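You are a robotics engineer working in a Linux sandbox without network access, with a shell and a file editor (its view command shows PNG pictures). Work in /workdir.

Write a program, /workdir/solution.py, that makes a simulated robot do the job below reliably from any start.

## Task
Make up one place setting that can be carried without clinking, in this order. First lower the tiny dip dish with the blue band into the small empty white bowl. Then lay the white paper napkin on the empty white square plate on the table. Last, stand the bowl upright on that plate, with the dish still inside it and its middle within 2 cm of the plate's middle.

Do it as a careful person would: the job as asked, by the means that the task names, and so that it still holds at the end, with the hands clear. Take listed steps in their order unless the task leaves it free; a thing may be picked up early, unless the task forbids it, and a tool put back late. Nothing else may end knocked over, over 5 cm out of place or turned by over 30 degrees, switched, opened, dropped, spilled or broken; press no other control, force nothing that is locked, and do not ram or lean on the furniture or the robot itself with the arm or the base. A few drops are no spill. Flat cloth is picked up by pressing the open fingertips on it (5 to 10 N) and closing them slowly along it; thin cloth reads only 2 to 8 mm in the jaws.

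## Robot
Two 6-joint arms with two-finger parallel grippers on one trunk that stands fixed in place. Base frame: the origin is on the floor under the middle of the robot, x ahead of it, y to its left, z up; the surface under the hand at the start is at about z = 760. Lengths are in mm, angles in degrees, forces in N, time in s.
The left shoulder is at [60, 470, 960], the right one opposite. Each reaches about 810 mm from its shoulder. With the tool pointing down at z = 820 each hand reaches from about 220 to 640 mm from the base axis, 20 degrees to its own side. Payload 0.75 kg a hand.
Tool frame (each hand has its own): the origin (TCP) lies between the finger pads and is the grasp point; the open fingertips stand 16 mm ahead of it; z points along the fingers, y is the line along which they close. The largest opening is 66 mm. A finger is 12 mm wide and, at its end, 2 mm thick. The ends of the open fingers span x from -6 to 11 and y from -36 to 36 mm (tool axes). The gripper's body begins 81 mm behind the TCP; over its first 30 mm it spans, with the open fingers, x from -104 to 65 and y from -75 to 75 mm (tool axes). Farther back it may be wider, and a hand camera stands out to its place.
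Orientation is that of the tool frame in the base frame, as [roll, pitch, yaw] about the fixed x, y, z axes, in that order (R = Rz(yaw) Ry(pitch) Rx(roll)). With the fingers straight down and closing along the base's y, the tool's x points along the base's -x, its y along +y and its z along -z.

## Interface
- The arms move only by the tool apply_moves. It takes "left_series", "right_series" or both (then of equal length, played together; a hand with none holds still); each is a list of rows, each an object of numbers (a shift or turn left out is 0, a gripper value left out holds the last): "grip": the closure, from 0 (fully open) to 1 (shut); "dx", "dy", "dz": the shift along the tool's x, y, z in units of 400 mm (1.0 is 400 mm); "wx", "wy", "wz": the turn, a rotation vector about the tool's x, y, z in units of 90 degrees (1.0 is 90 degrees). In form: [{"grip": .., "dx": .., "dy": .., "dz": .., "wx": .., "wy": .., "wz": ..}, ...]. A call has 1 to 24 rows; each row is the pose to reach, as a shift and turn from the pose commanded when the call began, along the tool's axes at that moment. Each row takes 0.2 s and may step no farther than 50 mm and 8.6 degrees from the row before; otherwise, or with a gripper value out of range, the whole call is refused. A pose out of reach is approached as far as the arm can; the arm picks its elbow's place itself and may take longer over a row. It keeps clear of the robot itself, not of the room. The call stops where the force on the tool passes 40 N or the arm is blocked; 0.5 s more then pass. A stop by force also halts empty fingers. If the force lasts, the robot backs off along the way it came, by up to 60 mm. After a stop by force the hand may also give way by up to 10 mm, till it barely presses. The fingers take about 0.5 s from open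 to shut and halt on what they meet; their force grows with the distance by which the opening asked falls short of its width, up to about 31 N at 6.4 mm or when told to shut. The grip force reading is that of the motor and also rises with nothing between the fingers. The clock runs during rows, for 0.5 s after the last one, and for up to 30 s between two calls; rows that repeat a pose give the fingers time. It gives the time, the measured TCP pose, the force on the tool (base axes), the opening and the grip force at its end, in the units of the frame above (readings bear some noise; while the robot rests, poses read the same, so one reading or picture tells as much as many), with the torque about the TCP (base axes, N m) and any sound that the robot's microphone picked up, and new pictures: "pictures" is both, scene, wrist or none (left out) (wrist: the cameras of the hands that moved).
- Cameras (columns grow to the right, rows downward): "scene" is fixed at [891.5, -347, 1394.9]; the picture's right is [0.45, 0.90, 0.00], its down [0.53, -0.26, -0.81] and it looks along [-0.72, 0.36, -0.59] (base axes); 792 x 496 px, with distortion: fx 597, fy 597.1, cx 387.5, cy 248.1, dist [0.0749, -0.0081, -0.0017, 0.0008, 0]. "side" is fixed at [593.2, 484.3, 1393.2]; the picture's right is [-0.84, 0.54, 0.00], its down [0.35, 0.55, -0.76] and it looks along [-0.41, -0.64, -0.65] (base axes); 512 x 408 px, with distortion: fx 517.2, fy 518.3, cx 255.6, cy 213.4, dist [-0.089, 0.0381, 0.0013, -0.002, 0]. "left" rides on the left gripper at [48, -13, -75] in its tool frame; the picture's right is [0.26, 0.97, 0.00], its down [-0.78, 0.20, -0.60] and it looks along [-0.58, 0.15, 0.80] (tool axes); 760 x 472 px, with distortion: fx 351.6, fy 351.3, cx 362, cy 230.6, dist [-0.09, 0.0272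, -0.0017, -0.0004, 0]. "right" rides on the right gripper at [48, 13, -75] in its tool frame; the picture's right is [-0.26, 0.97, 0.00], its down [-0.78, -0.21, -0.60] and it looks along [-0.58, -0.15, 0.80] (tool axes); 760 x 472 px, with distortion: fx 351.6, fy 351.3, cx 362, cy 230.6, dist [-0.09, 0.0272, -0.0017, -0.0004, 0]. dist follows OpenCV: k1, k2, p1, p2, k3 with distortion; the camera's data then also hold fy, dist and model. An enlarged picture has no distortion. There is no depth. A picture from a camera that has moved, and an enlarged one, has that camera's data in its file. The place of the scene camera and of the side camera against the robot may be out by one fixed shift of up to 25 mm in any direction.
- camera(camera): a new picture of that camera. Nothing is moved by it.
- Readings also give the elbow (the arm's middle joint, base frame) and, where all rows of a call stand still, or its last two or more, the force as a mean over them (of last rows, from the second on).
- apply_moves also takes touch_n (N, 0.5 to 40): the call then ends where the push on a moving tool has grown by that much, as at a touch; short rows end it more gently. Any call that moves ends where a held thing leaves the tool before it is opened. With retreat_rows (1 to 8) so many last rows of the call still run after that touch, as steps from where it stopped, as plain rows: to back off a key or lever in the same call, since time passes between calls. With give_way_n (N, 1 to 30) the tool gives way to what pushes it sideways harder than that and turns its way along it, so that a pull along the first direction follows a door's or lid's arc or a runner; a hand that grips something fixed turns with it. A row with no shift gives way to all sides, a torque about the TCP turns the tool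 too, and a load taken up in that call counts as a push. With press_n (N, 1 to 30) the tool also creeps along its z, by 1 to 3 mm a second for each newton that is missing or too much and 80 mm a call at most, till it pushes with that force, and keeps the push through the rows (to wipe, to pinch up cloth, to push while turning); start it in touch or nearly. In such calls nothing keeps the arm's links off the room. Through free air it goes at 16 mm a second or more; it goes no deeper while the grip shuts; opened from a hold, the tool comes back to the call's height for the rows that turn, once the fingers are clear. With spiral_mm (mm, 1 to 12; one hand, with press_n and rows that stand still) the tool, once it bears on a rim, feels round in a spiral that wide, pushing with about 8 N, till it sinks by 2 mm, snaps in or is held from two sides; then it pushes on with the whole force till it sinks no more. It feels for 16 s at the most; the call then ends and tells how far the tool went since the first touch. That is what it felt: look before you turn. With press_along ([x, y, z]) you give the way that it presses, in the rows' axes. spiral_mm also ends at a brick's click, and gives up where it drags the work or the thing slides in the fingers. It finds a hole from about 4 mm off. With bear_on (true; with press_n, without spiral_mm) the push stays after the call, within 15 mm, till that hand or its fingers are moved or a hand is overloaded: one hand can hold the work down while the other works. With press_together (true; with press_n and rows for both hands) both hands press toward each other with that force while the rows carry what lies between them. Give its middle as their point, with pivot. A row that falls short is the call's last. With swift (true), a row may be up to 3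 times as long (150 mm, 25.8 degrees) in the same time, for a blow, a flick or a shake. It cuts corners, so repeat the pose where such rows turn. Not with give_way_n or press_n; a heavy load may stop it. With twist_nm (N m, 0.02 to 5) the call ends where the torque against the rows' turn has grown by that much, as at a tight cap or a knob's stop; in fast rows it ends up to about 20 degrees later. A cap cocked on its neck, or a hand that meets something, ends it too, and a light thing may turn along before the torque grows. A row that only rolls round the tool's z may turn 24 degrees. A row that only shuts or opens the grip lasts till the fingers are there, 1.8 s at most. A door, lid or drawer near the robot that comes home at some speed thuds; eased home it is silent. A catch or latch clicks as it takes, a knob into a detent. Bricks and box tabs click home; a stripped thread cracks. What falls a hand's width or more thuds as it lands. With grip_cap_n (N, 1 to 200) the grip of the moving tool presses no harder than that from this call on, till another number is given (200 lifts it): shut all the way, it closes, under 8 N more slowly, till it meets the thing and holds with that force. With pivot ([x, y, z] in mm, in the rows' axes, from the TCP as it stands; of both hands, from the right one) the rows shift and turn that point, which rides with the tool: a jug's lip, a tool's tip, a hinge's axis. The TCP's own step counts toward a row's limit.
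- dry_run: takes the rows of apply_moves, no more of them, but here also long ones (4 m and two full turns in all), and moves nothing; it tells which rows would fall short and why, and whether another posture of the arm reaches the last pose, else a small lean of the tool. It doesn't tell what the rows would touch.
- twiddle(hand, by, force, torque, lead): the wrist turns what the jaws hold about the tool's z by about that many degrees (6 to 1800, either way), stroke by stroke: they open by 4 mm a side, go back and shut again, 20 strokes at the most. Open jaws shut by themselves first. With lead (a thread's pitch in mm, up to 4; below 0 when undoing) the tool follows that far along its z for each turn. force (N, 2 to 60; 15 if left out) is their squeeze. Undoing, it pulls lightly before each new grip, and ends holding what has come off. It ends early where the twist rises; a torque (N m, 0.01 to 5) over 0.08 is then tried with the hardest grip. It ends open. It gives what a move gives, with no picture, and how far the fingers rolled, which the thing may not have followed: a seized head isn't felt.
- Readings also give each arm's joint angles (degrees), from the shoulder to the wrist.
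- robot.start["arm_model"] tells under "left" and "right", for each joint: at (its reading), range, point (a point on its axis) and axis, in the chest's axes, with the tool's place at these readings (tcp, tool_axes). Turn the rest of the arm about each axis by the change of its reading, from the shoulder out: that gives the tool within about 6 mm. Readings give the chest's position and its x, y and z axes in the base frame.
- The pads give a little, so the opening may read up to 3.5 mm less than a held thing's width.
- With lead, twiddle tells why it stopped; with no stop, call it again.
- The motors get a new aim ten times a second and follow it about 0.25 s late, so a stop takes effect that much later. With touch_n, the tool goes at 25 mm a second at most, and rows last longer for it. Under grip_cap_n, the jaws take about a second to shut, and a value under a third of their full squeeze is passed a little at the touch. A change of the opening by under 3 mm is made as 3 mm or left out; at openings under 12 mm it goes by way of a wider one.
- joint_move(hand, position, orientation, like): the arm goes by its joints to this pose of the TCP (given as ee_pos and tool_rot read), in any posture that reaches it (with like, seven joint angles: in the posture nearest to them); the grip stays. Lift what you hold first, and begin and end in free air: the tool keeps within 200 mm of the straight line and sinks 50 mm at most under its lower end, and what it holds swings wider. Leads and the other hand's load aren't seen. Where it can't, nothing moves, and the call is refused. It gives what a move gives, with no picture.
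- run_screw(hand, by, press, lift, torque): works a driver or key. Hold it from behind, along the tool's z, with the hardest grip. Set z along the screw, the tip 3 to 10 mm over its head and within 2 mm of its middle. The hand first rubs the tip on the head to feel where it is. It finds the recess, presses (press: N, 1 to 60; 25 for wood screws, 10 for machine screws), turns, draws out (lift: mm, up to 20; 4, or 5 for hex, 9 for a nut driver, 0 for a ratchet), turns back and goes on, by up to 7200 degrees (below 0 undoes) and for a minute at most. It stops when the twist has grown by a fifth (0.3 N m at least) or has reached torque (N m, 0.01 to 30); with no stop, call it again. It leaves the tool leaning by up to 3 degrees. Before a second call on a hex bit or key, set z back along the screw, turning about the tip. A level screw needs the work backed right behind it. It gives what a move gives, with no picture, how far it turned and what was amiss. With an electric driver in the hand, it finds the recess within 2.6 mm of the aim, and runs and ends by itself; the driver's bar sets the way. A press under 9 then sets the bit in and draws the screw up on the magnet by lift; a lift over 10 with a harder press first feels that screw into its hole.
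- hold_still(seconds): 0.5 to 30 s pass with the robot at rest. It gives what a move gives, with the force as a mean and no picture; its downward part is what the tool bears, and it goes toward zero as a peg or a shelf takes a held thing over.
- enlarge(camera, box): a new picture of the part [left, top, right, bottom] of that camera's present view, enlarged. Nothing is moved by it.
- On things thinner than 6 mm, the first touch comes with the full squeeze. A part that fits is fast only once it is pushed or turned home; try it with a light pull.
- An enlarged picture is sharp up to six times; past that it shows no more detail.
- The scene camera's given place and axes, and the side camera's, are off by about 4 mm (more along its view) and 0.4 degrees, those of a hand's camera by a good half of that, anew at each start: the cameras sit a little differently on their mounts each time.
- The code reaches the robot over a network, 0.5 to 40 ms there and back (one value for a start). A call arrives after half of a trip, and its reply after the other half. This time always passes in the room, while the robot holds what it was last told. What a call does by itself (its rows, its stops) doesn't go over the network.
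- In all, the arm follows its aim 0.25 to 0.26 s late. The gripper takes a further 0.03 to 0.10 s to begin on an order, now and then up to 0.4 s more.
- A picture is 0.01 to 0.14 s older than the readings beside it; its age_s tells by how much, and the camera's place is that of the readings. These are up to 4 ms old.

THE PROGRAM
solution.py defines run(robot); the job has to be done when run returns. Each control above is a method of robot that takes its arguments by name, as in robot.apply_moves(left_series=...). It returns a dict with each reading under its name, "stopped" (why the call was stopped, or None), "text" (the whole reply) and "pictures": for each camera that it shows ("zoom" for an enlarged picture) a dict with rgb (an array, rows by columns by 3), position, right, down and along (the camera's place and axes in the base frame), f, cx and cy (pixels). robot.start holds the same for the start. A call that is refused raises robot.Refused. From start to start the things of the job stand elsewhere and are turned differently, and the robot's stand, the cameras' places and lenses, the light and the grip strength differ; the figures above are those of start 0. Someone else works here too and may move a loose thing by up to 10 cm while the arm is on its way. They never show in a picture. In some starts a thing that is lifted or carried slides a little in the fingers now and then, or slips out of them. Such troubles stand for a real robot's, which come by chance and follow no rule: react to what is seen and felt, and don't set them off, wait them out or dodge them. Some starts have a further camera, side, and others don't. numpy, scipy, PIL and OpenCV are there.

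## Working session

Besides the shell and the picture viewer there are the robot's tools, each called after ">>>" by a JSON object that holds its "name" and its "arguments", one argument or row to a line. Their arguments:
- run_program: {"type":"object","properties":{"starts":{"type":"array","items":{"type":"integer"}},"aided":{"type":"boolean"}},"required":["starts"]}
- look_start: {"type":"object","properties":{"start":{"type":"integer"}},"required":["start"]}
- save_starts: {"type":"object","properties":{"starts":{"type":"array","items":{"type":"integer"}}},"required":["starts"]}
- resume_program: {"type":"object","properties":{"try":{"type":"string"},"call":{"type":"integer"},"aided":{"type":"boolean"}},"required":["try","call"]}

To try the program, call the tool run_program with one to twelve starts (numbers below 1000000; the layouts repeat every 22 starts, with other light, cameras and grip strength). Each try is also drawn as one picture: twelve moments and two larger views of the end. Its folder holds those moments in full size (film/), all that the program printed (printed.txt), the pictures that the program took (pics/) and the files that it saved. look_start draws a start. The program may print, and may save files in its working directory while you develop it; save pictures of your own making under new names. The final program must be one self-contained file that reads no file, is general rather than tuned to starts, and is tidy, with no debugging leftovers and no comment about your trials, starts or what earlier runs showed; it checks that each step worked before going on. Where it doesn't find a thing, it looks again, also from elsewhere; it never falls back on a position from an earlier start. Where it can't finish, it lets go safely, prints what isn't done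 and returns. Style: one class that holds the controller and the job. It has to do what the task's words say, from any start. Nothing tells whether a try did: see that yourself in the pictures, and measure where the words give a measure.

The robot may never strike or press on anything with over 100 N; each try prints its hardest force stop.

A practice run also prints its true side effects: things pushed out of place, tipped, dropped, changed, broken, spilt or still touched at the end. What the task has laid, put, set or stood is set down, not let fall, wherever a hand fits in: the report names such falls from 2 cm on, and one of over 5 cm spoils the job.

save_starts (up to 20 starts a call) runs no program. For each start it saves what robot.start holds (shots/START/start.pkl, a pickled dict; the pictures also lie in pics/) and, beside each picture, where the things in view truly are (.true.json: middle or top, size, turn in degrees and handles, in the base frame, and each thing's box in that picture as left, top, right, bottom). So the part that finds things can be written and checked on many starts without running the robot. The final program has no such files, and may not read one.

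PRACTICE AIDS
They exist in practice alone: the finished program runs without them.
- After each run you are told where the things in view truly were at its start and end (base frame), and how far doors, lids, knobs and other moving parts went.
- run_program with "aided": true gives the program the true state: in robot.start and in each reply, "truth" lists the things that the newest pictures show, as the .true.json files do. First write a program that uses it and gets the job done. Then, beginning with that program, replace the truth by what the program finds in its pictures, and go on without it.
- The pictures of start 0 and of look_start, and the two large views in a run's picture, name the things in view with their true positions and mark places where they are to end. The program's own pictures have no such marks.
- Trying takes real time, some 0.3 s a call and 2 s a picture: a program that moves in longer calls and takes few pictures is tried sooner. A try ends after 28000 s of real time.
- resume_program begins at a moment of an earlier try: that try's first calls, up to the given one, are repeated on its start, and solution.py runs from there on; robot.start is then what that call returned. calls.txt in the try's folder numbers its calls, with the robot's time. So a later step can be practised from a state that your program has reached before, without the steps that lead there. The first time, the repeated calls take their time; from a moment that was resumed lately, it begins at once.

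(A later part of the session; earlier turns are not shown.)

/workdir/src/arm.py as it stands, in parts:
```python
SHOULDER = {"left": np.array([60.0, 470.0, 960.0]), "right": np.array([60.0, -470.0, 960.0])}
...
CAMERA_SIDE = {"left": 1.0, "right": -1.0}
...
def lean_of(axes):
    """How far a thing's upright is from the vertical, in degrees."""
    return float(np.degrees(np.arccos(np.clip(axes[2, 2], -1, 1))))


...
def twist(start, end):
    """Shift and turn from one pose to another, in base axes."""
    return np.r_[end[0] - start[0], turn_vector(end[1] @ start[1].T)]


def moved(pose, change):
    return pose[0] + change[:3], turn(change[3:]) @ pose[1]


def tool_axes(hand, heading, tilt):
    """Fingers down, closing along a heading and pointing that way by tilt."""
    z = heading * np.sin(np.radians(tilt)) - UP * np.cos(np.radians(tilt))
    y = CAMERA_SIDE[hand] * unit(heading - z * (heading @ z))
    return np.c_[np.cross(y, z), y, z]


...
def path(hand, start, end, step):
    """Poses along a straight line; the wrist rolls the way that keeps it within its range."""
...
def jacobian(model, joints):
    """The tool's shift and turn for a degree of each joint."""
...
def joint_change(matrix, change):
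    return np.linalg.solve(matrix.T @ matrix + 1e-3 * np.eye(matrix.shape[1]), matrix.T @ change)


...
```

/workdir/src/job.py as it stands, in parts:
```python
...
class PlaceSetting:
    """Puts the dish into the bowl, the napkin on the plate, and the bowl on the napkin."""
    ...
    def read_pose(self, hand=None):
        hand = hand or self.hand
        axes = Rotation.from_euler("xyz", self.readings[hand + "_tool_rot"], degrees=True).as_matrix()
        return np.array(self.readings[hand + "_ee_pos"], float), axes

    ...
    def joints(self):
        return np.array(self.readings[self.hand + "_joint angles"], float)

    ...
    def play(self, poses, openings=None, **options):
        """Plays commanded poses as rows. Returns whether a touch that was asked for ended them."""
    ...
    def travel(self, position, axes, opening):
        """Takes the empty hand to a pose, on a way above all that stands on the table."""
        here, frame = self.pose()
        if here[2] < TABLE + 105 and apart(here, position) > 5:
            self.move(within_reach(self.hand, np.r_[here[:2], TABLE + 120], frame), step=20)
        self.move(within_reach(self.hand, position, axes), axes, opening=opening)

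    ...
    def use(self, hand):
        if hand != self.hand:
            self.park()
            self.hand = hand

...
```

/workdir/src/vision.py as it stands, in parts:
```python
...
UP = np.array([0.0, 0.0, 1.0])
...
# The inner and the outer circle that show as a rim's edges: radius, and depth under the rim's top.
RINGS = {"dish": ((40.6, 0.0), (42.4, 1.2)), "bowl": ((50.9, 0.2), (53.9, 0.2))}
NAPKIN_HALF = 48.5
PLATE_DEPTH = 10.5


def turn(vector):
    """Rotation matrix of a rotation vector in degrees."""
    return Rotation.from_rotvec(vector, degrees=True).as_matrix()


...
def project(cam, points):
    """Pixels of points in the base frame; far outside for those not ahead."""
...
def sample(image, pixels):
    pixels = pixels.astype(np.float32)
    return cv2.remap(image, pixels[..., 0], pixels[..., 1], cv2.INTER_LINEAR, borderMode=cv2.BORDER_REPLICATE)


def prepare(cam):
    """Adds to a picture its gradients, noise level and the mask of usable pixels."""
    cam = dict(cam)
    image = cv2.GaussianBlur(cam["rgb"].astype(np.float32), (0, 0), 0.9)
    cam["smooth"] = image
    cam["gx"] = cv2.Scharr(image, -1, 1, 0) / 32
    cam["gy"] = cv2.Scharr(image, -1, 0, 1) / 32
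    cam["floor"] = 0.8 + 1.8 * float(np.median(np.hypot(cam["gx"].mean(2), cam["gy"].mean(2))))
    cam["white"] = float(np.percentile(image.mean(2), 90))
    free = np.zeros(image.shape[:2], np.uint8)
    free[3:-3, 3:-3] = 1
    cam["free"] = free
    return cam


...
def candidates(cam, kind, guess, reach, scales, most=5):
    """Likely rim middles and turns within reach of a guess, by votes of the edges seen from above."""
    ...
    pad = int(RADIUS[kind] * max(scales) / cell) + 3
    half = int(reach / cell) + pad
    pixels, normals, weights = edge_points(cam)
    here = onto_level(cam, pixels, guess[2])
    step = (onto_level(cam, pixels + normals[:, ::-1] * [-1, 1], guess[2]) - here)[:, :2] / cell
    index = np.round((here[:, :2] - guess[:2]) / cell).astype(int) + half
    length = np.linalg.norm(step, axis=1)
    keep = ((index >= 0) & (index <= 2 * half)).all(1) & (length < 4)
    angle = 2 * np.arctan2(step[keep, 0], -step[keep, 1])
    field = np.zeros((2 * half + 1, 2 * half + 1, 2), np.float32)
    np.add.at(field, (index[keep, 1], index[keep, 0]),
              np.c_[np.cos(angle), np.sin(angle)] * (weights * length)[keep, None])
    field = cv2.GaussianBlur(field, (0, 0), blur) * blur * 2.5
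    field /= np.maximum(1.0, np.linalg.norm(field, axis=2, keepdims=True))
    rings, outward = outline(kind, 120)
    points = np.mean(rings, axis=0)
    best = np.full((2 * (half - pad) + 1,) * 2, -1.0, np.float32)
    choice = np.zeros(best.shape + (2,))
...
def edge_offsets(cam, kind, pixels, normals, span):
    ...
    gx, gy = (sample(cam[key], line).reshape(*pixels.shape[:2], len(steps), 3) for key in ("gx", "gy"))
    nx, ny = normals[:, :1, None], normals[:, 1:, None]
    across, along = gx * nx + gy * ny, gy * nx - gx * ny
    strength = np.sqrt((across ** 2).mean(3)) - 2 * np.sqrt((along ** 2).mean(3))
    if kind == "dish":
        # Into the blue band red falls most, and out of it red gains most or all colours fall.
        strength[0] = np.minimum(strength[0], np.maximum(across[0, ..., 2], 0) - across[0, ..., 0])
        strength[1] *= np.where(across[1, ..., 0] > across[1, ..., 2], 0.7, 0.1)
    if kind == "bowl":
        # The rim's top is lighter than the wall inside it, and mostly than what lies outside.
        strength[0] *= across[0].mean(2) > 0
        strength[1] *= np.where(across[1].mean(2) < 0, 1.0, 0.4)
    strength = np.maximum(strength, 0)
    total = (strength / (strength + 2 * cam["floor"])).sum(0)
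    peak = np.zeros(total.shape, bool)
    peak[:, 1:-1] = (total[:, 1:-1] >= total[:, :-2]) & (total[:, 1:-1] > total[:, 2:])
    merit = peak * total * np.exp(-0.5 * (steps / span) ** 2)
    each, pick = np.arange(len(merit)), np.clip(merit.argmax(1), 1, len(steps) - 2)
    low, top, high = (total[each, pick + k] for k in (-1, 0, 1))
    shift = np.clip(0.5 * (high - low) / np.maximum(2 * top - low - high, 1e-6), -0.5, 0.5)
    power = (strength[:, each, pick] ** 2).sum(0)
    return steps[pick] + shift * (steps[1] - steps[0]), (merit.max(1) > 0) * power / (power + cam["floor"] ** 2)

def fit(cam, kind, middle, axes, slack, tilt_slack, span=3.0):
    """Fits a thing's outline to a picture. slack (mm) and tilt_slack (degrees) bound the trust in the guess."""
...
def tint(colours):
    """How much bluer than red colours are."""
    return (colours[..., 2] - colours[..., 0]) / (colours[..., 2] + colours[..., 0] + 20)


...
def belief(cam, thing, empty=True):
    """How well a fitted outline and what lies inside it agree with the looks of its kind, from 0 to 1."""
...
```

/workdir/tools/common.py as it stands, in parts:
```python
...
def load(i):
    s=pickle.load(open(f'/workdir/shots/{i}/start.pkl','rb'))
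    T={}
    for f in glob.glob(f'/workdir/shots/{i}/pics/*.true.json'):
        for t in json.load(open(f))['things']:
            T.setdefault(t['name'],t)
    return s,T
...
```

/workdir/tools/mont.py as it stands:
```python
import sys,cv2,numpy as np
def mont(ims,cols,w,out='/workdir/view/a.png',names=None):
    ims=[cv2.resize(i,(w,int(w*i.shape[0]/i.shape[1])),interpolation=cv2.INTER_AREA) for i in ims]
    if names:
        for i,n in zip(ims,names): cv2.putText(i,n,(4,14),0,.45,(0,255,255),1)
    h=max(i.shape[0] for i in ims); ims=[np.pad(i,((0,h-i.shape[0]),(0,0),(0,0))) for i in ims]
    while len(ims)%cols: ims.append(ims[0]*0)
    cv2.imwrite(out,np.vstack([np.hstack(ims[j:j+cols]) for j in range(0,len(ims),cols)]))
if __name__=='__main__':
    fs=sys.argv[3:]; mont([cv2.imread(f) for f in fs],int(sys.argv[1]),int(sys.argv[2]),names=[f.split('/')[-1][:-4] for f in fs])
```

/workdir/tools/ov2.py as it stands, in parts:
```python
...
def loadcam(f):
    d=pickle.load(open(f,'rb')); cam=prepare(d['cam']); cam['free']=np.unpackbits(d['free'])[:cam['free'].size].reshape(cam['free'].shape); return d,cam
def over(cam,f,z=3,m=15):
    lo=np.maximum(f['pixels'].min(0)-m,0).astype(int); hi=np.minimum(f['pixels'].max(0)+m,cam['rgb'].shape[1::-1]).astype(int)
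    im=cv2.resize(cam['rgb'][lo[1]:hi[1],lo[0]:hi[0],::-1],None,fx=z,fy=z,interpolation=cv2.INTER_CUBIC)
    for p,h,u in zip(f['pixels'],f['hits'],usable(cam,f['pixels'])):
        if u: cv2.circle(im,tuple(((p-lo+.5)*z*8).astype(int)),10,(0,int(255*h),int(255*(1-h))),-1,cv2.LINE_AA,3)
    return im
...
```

View /workdir/view/a.png

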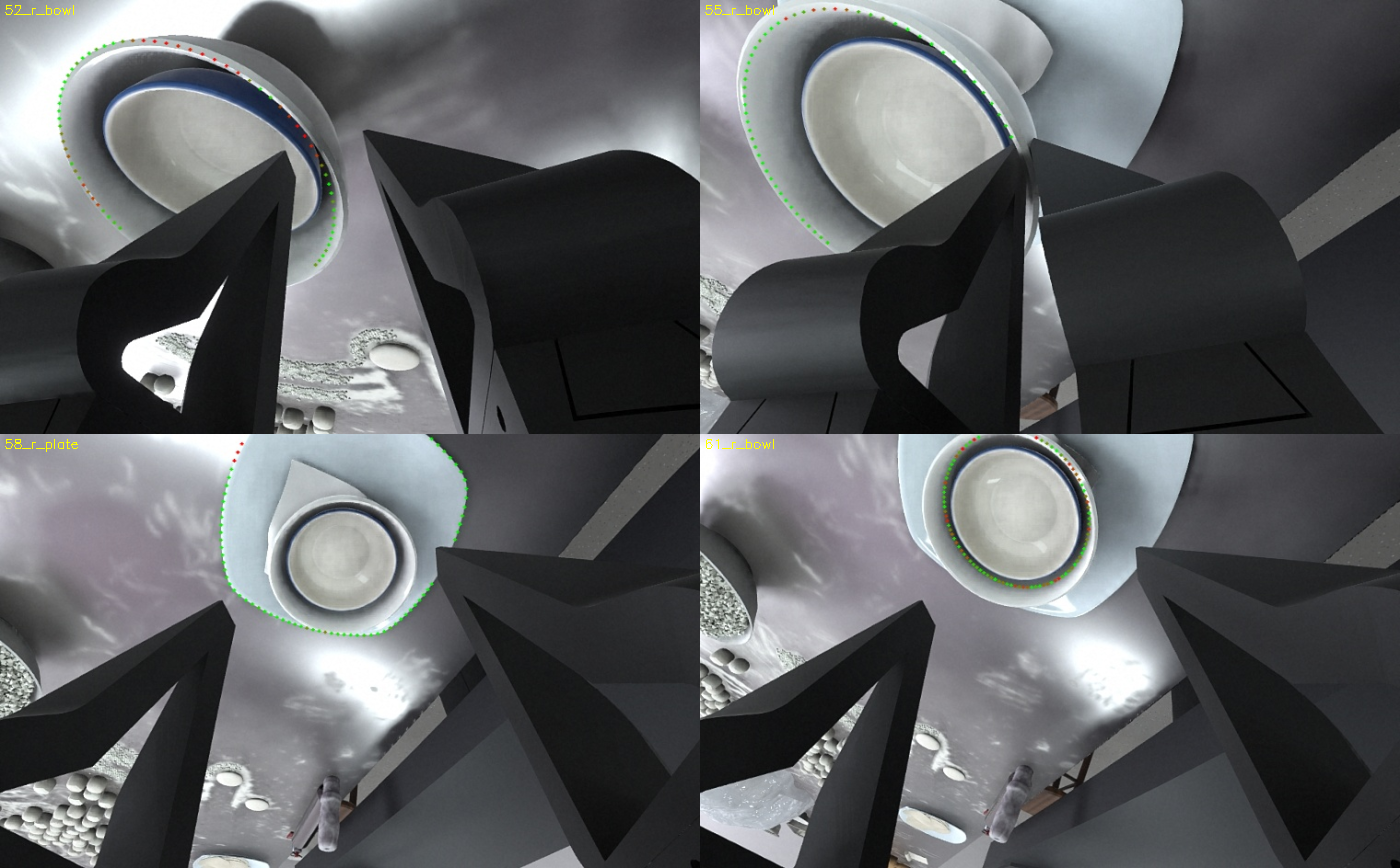

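```bash
cd /workdir && grep -h " gf " runs/014_start0/log.txt | sed 's/.*gf//' | tr '\n' ' '; echo; python3 - <<'E'
import json,glob,numpy as np
z={}
for i in range(40):
    f=glob.glob(f'shots/{i}/pics/*scene*.true.json')
    t=json.load(open(f[0])); t=t if isinstance(t,list) else t.get('things',t)
    for o in t:
        if o['name'] in('dip dish','small bowl','plate at the table edge'): z.setdefault(o['name'],[]).append(o['centre'][2])
print({k:(min(v),max(v)) for k,v in z.items()})
E
ls runs/01[1-4]*/*.pkl | wc -l; cat tools/ov2.py; nproc
```

```text
 31.0  31.4  30.8  31.0  11.9  11.8  12.0  11.8  11.9  31.4  31.0 
{'dip dish': (775.0, 775.0), 'small bowl': (788.0, 788.0), 'plate at the table edge': (770.0, 770.0)}
318
import pickle,sys,numpy as np,cv2
sys.path.insert(0,'/workdir/tools'); from mont import mont
exec(open('/workdir/src/vision.py').read()); exec(open('/workdir/src/arm.py').read())
np.set_printoptions(precision=1,suppress=True,linewidth=200)
def loadcam(f):
    d=pickle.load(open(f,'rb')); cam=prepare(d['cam']); cam['free']=np.unpackbits(d['free'])[:cam['free'].size].reshape(cam['free'].shape); return d,cam
def over(cam,f,z=3,m=15):
    lo=np.maximum(f['pixels'].min(0)-m,0).astype(int); hi=np.minimum(f['pixels'].max(0)+m,cam['rgb'].shape[1::-1]).astype(int)
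    im=cv2.resize(cam['rgb'][lo[1]:hi[1],lo[0]:hi[0],::-1],None,fx=z,fy=z,interpolation=cv2.INTER_CUBIC)
    for p,h,u in zip(f['pixels'],f['hits'],usable(cam,f['pixels'])):
        if u: cv2.circle(im,tuple(((p-lo+.5)*z*8).astype(int)),10,(0,int(255*h),int(255*(1-h))),-1,cv2.LINE_AA,3)
    return im
if __name__=='__main__':
    ims=[]
    for f in sys.argv[1:]:
        d,cam=loadcam(f); ims.append(over(cam,d['things'][0]))
    mont(ims,2,780)
2
```

```bash
cd /workdir && python3 - <<'E'
import re
p='src/vision.py'; s=open(p).read()
s=s.replace('''    """Adds to a picture its gradients, noise level and the mask of usable pixels."""''','''    """Adds to a picture its gradients, its noise level and masks of the usable and of the deep blue pixels."""''')
s=s.replace('''    free = np.zeros(image.shape[:2], np.uint8)
''','''    blue = tint(image)
    cam["blue"] = cv2.dilate((blue > np.median(blue) + 0.11).astype(np.float32), np.ones((3, 3), np.uint8), iterations=2)
    free = np.zeros(image.shape[:2], np.uint8)
''')
s=s.replace('''        strength[1] *= np.where(across[1].mean(2) < 0, 1.0, 0.4)
''','''        strength[1] *= np.where(across[1].mean(2) < 0, 1.0, 0.4)
        strength *= 1 - sample(cam["blue"], line).reshape(strength.shape)
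''')
s=s.replace('''    angle = 2 * np.arctan2(step[keep, 0], -step[keep, 1])
''','''    if kind == "bowl":
        keep &= cam["blue"][tuple(pixels.astype(int).T[::-1])] == 0
    angle = 2 * np.arctan2(step[keep, 0], -step[keep, 1])
''')
open(p,'w').write(s)
p='tools/ov2.py'; s=open(p).read()
s=s.replace("d=pickle.load(open(f,'rb')); cam","d=pickle.load(open(f,'rb'))\n    if 'png' in d: d['cam']['rgb']=cv2.imdecode(d['png'],1)\n    cam")
open(p,'w').write(s)
E
cat > tools/t_bowl.py <<'E'
import sys,glob; sys.path.insert(0,'/workdir/tools')
from ov2 import *
ims=[]
for f in sys.argv[1:]:
    d,cam=loadcam(f); T=np.array(d['truth']['small bowl']['centre'])+[0,0,28.5]
    g=T+[6,-5,0]; h=cam['position'][2]-g[2]
    th=[fit(cam,'bowl',m,a,(20,20,6),3) for m,a in candidates(cam,'bowl',g,70,[h/(h+dz) for dz in(-10,-5,0,5,10)])]
    for t in th: t['belief']=belief(cam,t,False)
    t=max(th,key=lambda t:t['belief']); o=d['things'][0]
    print(f[-16:],'old %.2f'%o['score'],o['middle']-T,'new',['%.2f'%x['belief'] for x in th],t['middle']-T,'%.1f'%lean_of(t['axes']))
    c=dict(cam); c['rgb']=cam['rgb'].copy(); c['rgb'][cam['blue']>0,0]=200
    ims.append(over(c,t))
mont(ims,3,500)
E
python3 tools/t_bowl.py runs/014_start14/{33,47,51,52,61,65,70,78}_r_bowl.pkl runs/014_start0/{44,47,66}_r_bowl.pkl runs/014_start14/84_scene_bowl.pkl
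```

```text
14/33_r_bowl.pkl old 0.72 [ 1.5 -2.   0.4] new ['0.78', '0.57', '0.35', '0.28', '0.44'] [ 2.3 -3.6  1.7] 1.0
14/47_r_bowl.pkl old 0.83 [ 0.9 -4.   2.1] new ['0.81', '0.47', '0.45', '0.48', '0.26'] [ 0.9 -4.   2.1] 0.5
14/51_r_bowl.pkl old 0.61 [-3.5 -9.3  3.6] new ['0.60', '0.32', '0.62', '0.57', '0.49'] [-0.4 -5.1 -2.7] 1.7
14/52_r_bowl.pkl old 0.60 [-1.9 -8.9  6.3] new ['0.60', '0.50', '0.43', '0.80', '0.44'] [-1.6 -6.   4.4] 2.2
14/61_r_bowl.pkl old 0.62 [  4.2  -1.3 -24.1] new ['0.75', '0.46', '0.48', '0.36', '0.45'] [ 2.4 -3.6  1. ] 0.3
14/65_r_bowl.pkl old 0.69 [ 13.1  18.3 -32.8] new ['0.75', '0.57', '0.44', '0.59', '0.50'] [ 4.8 -3.1  5.9] 2.9
14/70_r_bowl.pkl old 0.88 [ 18.   17.3 -53.9] new ['0.79', '0.43', '0.35', '0.39', '0.48'] [ 4.8 -6.5  3.8] 1.4
14/78_r_bowl.pkl old 0.84 [  2.8  13.3 -47.4] new ['0.86', '0.38', '0.31', '0.52', '0.32'] [ 1.9 -3.1  1.5] 2.1
t0/44_r_bowl.pkl old 0.84 [ 2.   2.9 -6.3] new ['0.84', '0.34', '0.47', '0.74', '0.84'] [ 2.   2.7 -6.5] 0.4
t0/47_r_bowl.pkl old 0.81 [ 0.9  3.9 -5.1] new ['0.82', '0.51', '0.35', '0.81', '0.53'] [ 0.9  3.6 -4.8] 0.5
t0/66_r_bowl.pkl old 0.85 [ 2.   2.9 -1.2] new ['0.87', '0.30', '0.44', '0.56', '0.30'] [ 1.9  2.8 -0.9] 0.8
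4_scene_bowl.pkl old 0.76 [-47.2  45.7 -67.6] new ['0.70', '0.54', '0.45', '0.35', '0.38'] [-6.4 12.8  9.3] 0.6
```

View /workdir/view/a.png

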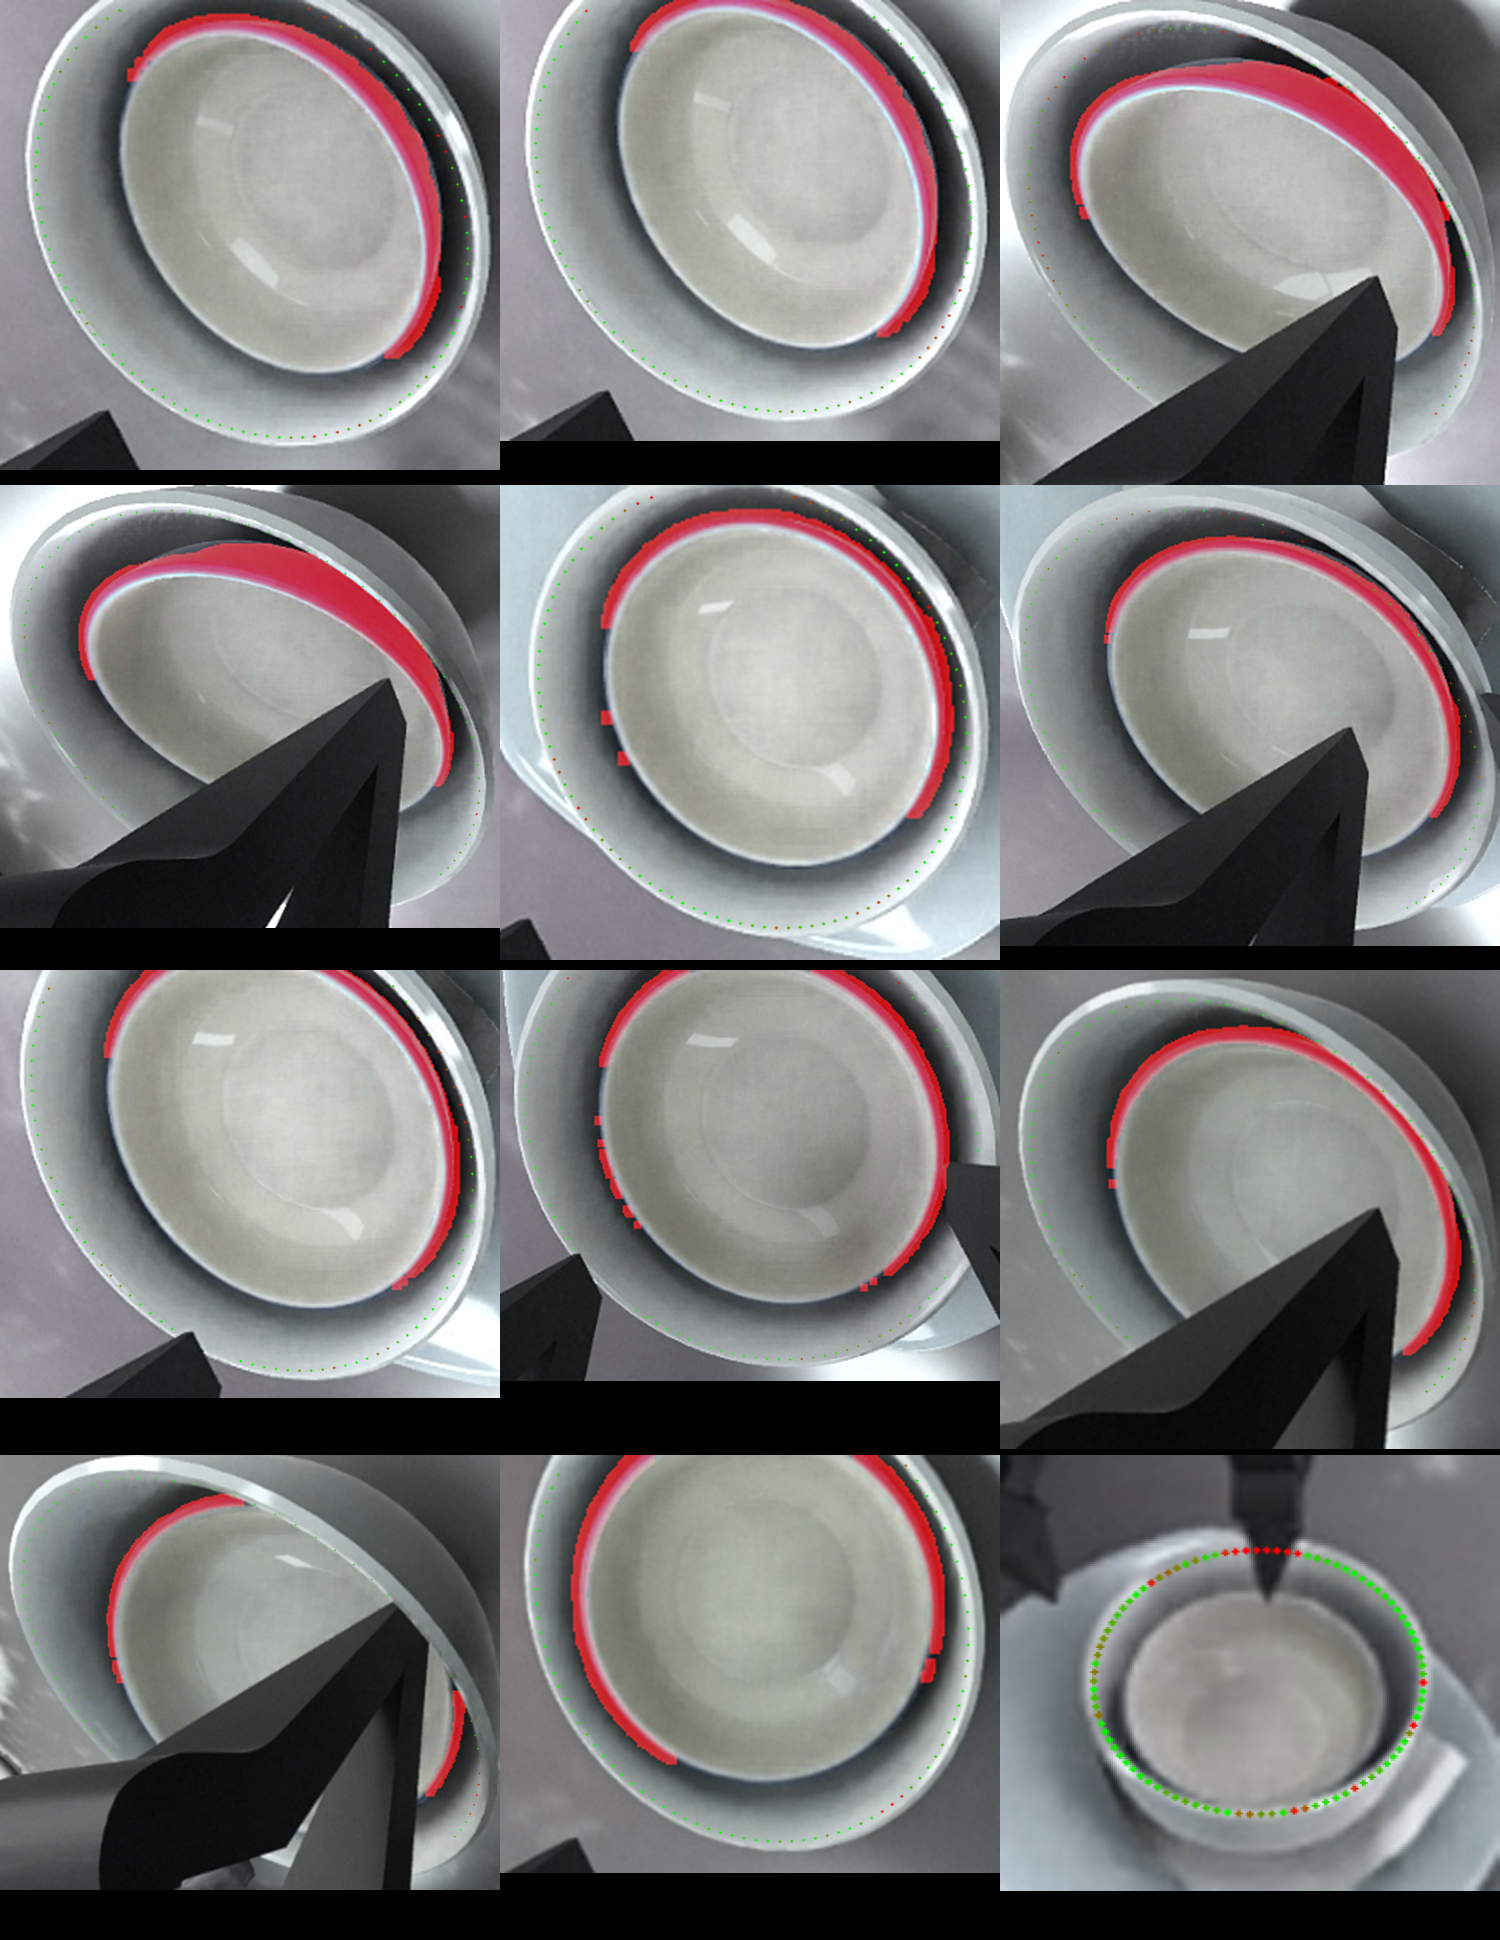

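```bash
cd /workdir && cat > tools/t_prof.py <<'E'
import sys,glob; sys.path.insert(0,'/workdir/tools')
from ov2 import *
rows=[]
for f in sys.argv[1:]:
    d,cam=loadcam(f); T=np.array(d['truth']['small bowl']['centre'])+[0,0,28.5]
    g=T+[6,-5,0]; h=cam['position'][2]-g[2]
    th=[fit(cam,'bowl',m,a,(20,20,6),3) for m,a in candidates(cam,'bowl',g,70,[h/(h+dz) for dz in(-10,-5,0,5,10)])]
    t=max(th,key=lambda t:t['score'])
    a=np.linspace(0,2*np.pi,1000); r=np.linspace(44,60,128)
    P=t['middle']+(np.stack([np.outer(r,np.cos(a)),np.outer(r,np.sin(a)),np.zeros((128,1000))],-1))@t['axes'].T
    px=project(cam,P.reshape(-1,3)).reshape(128,1000,2)
    im=cv2.remap(cam['rgb'][:,:,::-1],px[...,0].astype('f4'),px[...,1].astype('f4'),cv2.INTER_CUBIC)
    for R in(50.9,53.9): im[int((R-44)*8),::12]=(0,0,255)
    rows.append(im)
cv2.imwrite('/workdir/view/a.png',np.vstack(rows))
E
python3 tools/t_prof.py runs/014_start14/{09,33,47,51,52,55}_r_bowl.pkl runs/014_start0/{44,66}_r_bowl.pkl
```

```text
(no output)
```

View /workdir/view/a.png

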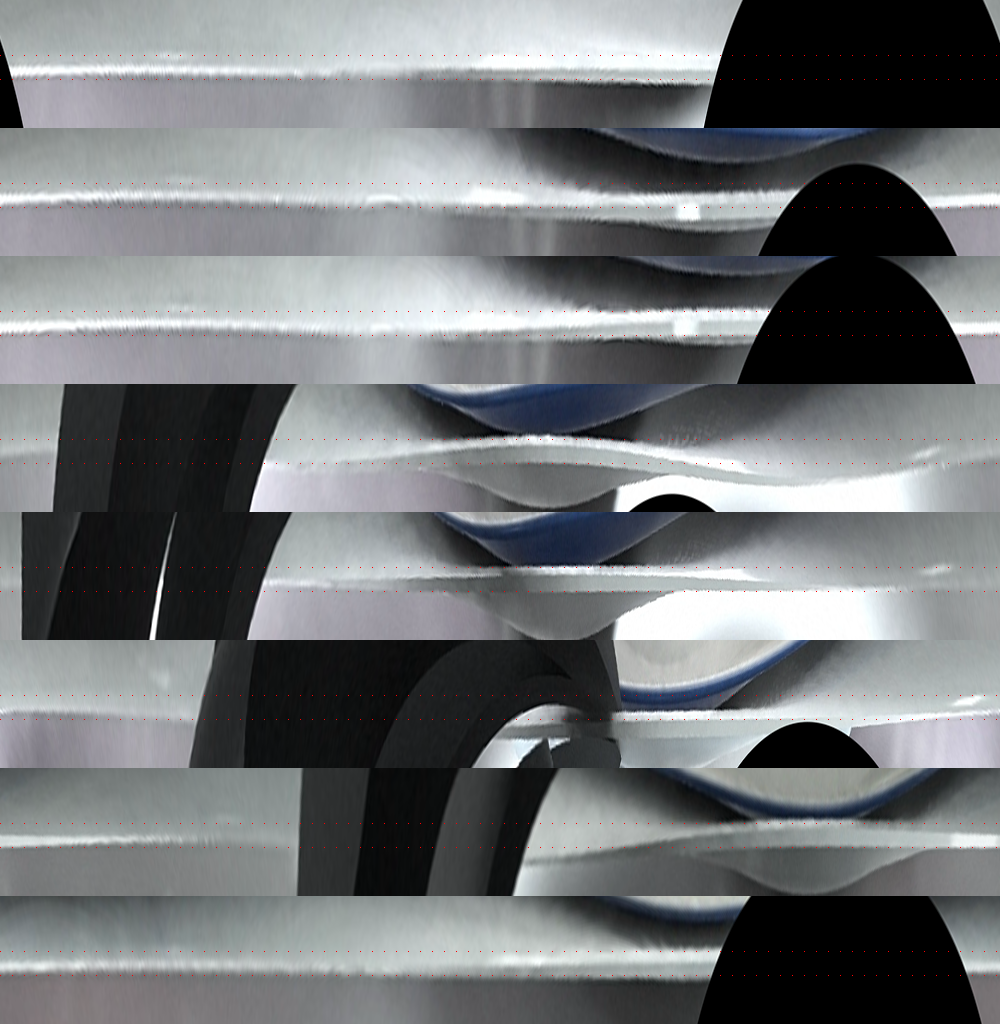

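```bash
cd /workdir && cat > tools/t_rings.py <<'E'
import sys,glob; sys.path.insert(0,'/workdir/tools')
from ov2 import *
import ov2
fs=[f for f in sorted(glob.glob('runs/014_start*/*_[lr]_bowl.pkl')) if int(f.split('/')[-1].split('_')[0])<80]
D=[]
for f in fs:
    d,cam=loadcam(f); tb=d['truth'].get('small bowl')
    if not tb or tb.get('tilt',0)>6: continue
    T=np.array(tb['centre'])+[0,0,28.5]; g=T+[3,-3,0]; h=cam['position'][2]-g[2]
    if d['things'][0]['shown']<.45: continue
    D.append((f,cam,T,candidates(cam,'bowl',g,30,[h/(h+dz) for dz in(-10,-5,0,5,10)],3)))
print(len(D))
for rin,dz in((50.9,0),(51.3,.5),(51.7,.5),(51.3,1),(51.7,1),(52.1,1),(51.7,1.5),(52.1,1.5)):
    ov2.RINGS['bowl']=((rin,0.),(53.9,dz)); sc=[];z=[];sp=[]
    for f,cam,T,c in D:
        th=[fit(cam,'bowl',m,a,(20,20,6),3) for m,a in c]; t=max(th,key=lambda t:t['score']); sc.append(t['score']); z.append(t['middle'][2]-T[2]); sp.append(th[0]['score'])
    print(rin,dz,'mean %.3f min %.2f first %.3f z %.1f+-%.1f'%(np.mean(sc),min(sc),np.mean(sp),np.mean(z),np.std(z)))
E
python3 tools/t_rings.py
```

```text
32
50.9 0 mean 0.747 min 0.47 first 0.729 z -1.9+-5.4
51.3 0.5 mean 0.756 min 0.50 first 0.746 z -1.5+-5.2
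51.7 0.5 mean 0.766 min 0.49 first 0.748 z -2.1+-5.4
51.3 1 mean 0.746 min 0.50 first 0.736 z -0.9+-5.0
51.7 1 mean 0.743 min 0.55 first 0.726 z -2.7+-6.0
52.1 1 mean 0.740 min 0.52 first 0.714 z -2.9+-6.0
51.7 1.5 mean 0.721 min 0.52 first 0.698 z -2.4+-6.3
52.1 1.5 mean 0.714 min 0.52 first 0.685 z -3.2+-6.6
```

```bash
cd /workdir && sed -i 's/"bowl": ((50.9, 0.2), (53.9, 0.2))/"bowl": ((51.7, 0.0), (53.9, 0.6))/' src/vision.py && grep -n "RINGS =" src/vision.py && grep -n '"blue"' src/vision.py && sed -i 's/for R in(50.9,53.9)/for R in(51.7,53.9)/' tools/t_prof.py && python3 tools/t_prof.py runs/014_start14/{51,52,53,55,65}_r_bowl.pkl runs/014_start0/{44,45,48}_r_bowl.pkl
```

```text
12:RINGS = {"dish": ((40.6, 0.0), (42.4, 1.2)), "bowl": ((51.7, 0.0), (53.9, 0.6))}
80:    cam["blue"] = cv2.dilate((blue > np.median(blue) + 0.11).astype(np.float32), np.ones((3, 3), np.uint8), iterations=2)
148:        keep &= cam["blue"][tuple(pixels.astype(int).T[::-1])] == 0
200:        strength *= 1 - sample(cam["blue"], line).reshape(strength.shape)
```

View /workdir/view/a.png

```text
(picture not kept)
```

```bash
cd /workdir && python3 - <<'E'
p='src/vision.py'; s=open(p).read()
a=s.index('    if kind == "bowl":\n        # The rim\'s top is lighter')
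b=s.index('    peak = np.zeros(total.shape, bool)')
s=s[:a]+'''    worth = np.ones(strength.shape)
    if kind == "bowl":
        # The rim's top is lighter than the wall inside it, and mostly than what lies outside.
        strength[0] *= across[0].mean(2) > 0
        strength *= 1 - sample(cam["blue"], line).reshape(strength.shape)
        worth[0], worth[1] = W[0], np.where(across[1].mean(2) < 0, 1.0, W[1])
    strength = np.maximum(strength, 0)
    total = (worth * strength / (strength + 2 * cam["floor"])).sum(0)
'''+s[b:]
s=s.replace('NAPKIN_HALF = 48.5\n','NAPKIN_HALF = 48.5\nW = [0.6, 0.7]\n')
open(p,'w').write(s)
E
cat > tools/t_rings.py <<'E'
import sys,glob; sys.path.insert(0,'/workdir/tools')
from ov2 import *
import ov2
fs=[f'runs/014_start14/{n}_r_bowl.pkl' for n in('09',17,32,33,47,51,52,61,65,70,78)]+[f'runs/014_start0/{n}_r_bowl.pkl' for n in(44,45,46,47,66)]
D=[]
for f in fs:
    d,cam=loadcam(f); tb=d['truth'].get('small bowl')
    T=np.array(tb['centre'])+[0,0,28.5]; D.append((f,cam,T))
rng=np.random.default_rng(0); G=rng.normal(size=(8,3))*2.5
for w in([1,.4],[.6,.7],[.6,.9],[.8,.9],[.45,.7]):
    ov2.W[:]=w; out=[];sc=[];sd=[]
    for f,cam,T in D:
        h=cam['position'][2]-T[2]
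        th=[fit(cam,'bowl',m,a,(20,20,6),3) for m,a in candidates(cam,'bowl',T,30,[h/(h+dz) for dz in(-10,-5,0,5,10)],3)]
        t=max(th,key=lambda t:t['score'])
        re=[fit(cam,'bowl',t['middle']+g,np.eye(3),(20,20,6),3) for g in G]
        sd.append(np.linalg.norm(np.std([r['middle'] for r in re],0))); sc.append(t['score']); out.append(t['middle'][2]-T[2])
    print(w,'score %.3f scatter %.2f max %.1f'%(np.mean(sc),np.mean(sd),max(sd)),np.round(out).astype(int))
E
python3 tools/t_rings.py
```

```text
[1, 0.4] score 0.829 scatter 1.93 max 3.3 [ 1  2  3  2  1  3  6  1  6  4  2 -6 -5 -5 -5 -2]
[0.6, 0.7] score 0.818 scatter 2.24 max 3.9 [ 1  2 -2  2  1  0  4 -1  6  4  2 -6 -5 -5 -5 -2]
[0.6, 0.9] score 0.808 scatter 2.53 max 3.8 [ 1  2 -2  2 -1  0  4 -2  6  3  2 -6 -5 -5 -5 -2]
[0.8, 0.9] score 0.816 scatter 2.60 max 4.0 [ 1  2 -1  0 -1 -1  4 -1  6  4  2 -6 -5 -5 -5 -2]
[0.45, 0.7] score 0.821 scatter 2.35 max 3.9 [  1   2  -2   2   1   0   4  -1   6   3   2 -10  -5  -5  -5  -2]
```

```bash
cd /workdir && python3 - <<'E'
p='src/vision.py'; s=open(p).read()
a=s.index('    worth = np.ones(strength.shape)')
b=s.index('    peak = np.zeros(total.shape, bool)')
s=s[:a]+'''    if kind == "bowl":
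        # The rim's top is lighter than the wall inside it, and mostly than what lies outside.
        strength[0] *= across[0].mean(2) > 0
        strength[1] *= np.where(across[1].mean(2) < 0, 1.0, 0.4)
        strength *= 1 - sample(cam["blue"], line).reshape(strength.shape)
    strength = np.maximum(strength, 0)
    total = (strength / (strength + 2 * cam["floor"])).sum(0)
'''+s[b:]
s=s.replace('W = [0.6, 0.7]\n','')
open(p,'w').write(s)
E
python3 tools/mont.py 2 600 runs/014_start0/{45_r_bowl,47_r_bowl,48_r_bowl,50_r_bowl}.jpg
python3 - <<'E'
import pickle,numpy as np
np.set_printoptions(precision=1,suppress=True)
for n in('44','45','46','47','48'):
    d=pickle.load(open(f'/workdir/runs/014_start0/{n}_r_bowl.pkl','rb')); print(n,d['pose'][0],d['pose'][1][:,2]*100,d['truth']['small bowl']['centre'],d['truth']['dip dish']['centre'],d['truth']['dip dish'].get('tilt'))
E
```

```text
44 [361.   52.1 843.7] [  3.9  22.5 -97.4] [363.0, 110.0, 788.0] [362.0, 111.0, 787.0] 5
45 [360.7  60.  809.7] [  3.8  22.1 -97.5] [363.0, 110.0, 788.0] [362.0, 111.0, 787.0] 5
46 [360.7  58.6 806.9] [  2.8  22.7 -97.4] [363.0, 109.0, 788.0] [362.0, 111.0, 788.0] 8
47 [361.9  56.2 804.6] [  3.8  22.3 -97.4] [364.0, 106.0, 788.0] [361.0, 109.0, 789.0] 13
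48 [361.3  46.8 820.1] [  2.2  18.8 -98.2] [373.0, 90.0, 809.0] [375.0, 93.0, 809.0] 14
```

View /workdir/view/a.png

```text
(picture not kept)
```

```bash
cd /workdir && cat > src/exp_lag.py <<'E'

import pickle
def run(robot):
    s=PlaceSetting(robot); D=[]
    for hand in('right','left'):
        s.use(hand); model=robot.start['arm_model'][hand]
        for dist,tilt,bear in((330,0,20),(450,13,40),(560,13,60),(620,18,55),(670,32,40)):
            h=turn(UP*-CAMERA_SIDE[hand]*bear)@[1,0,0]; ax=tool_axes(hand,h,tilt); p=SHOULDER[hand]+h*dist; p[2]=885
            s.travel(p,ax,66); c0=s.command[hand]; J=jacobian(model,s.joints())
            for sign in(1,-1,1):
                for sg2 in (1,-1) if dist==450 else (1,):
                    dq=sign*np.array([1.5,2.6*sg2,0,2.0,1.5,1.5,1.5]); q0=s.joints(); cur=twist(c0,s.command[hand])
                    s.play([moved(c0,cur+(J@dq-cur)*k/8) for k in range(1,9)])
                    q=s.joints(); lag=joint_change(jacobian(model,q),twist(s.read_pose(),s.command[hand]))
                    s.readings=robot.hold_still(seconds=1.0)
                    D.append(dict(hand=hand,dist=dist,dq=dq,q=q,moved=q-q0,lag=lag,creep=s.joints()-q,J=jacobian(model,q)))
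    pickle.dump((D,robot.start['arm_model']),open('lag.pkl','wb'))
E
cat src/vision.py src/arm.py src/job.py src/exp_lag.py > solution.py; python3 -c "
import pickle; d=pickle.load(open('shots/0/start.pkl','rb')); m=d['arm_model']['right']; print({k:m[k] for k in ('axis','point','at')})"
```

```text
{'axis': [[0.0, 0.0, 1.0], [-0.7812, 0.6243, 0.0], [0.0, 0.0, 0.0], [-0.7812, 0.6243, 0.0], [0.6237, 0.7804, -0.0436], [-0.7812, 0.6243, -0.0004], [-0.0077, -0.0103, -0.9999]], 'point': [[60.0, -470.0, -48.1], [60.0, -470.0, 0.0], [60.0, -470.0, 0.0], [141.3, -368.2, 276.7], [266.1, -212.2, 268.0], [328.4, -134.1, 263.6], [327.6, -135.2, 158.9]], 'at': [51.37, 13.98, 0.0, 78.52, -0.02, 88.24, 51.21]}
```

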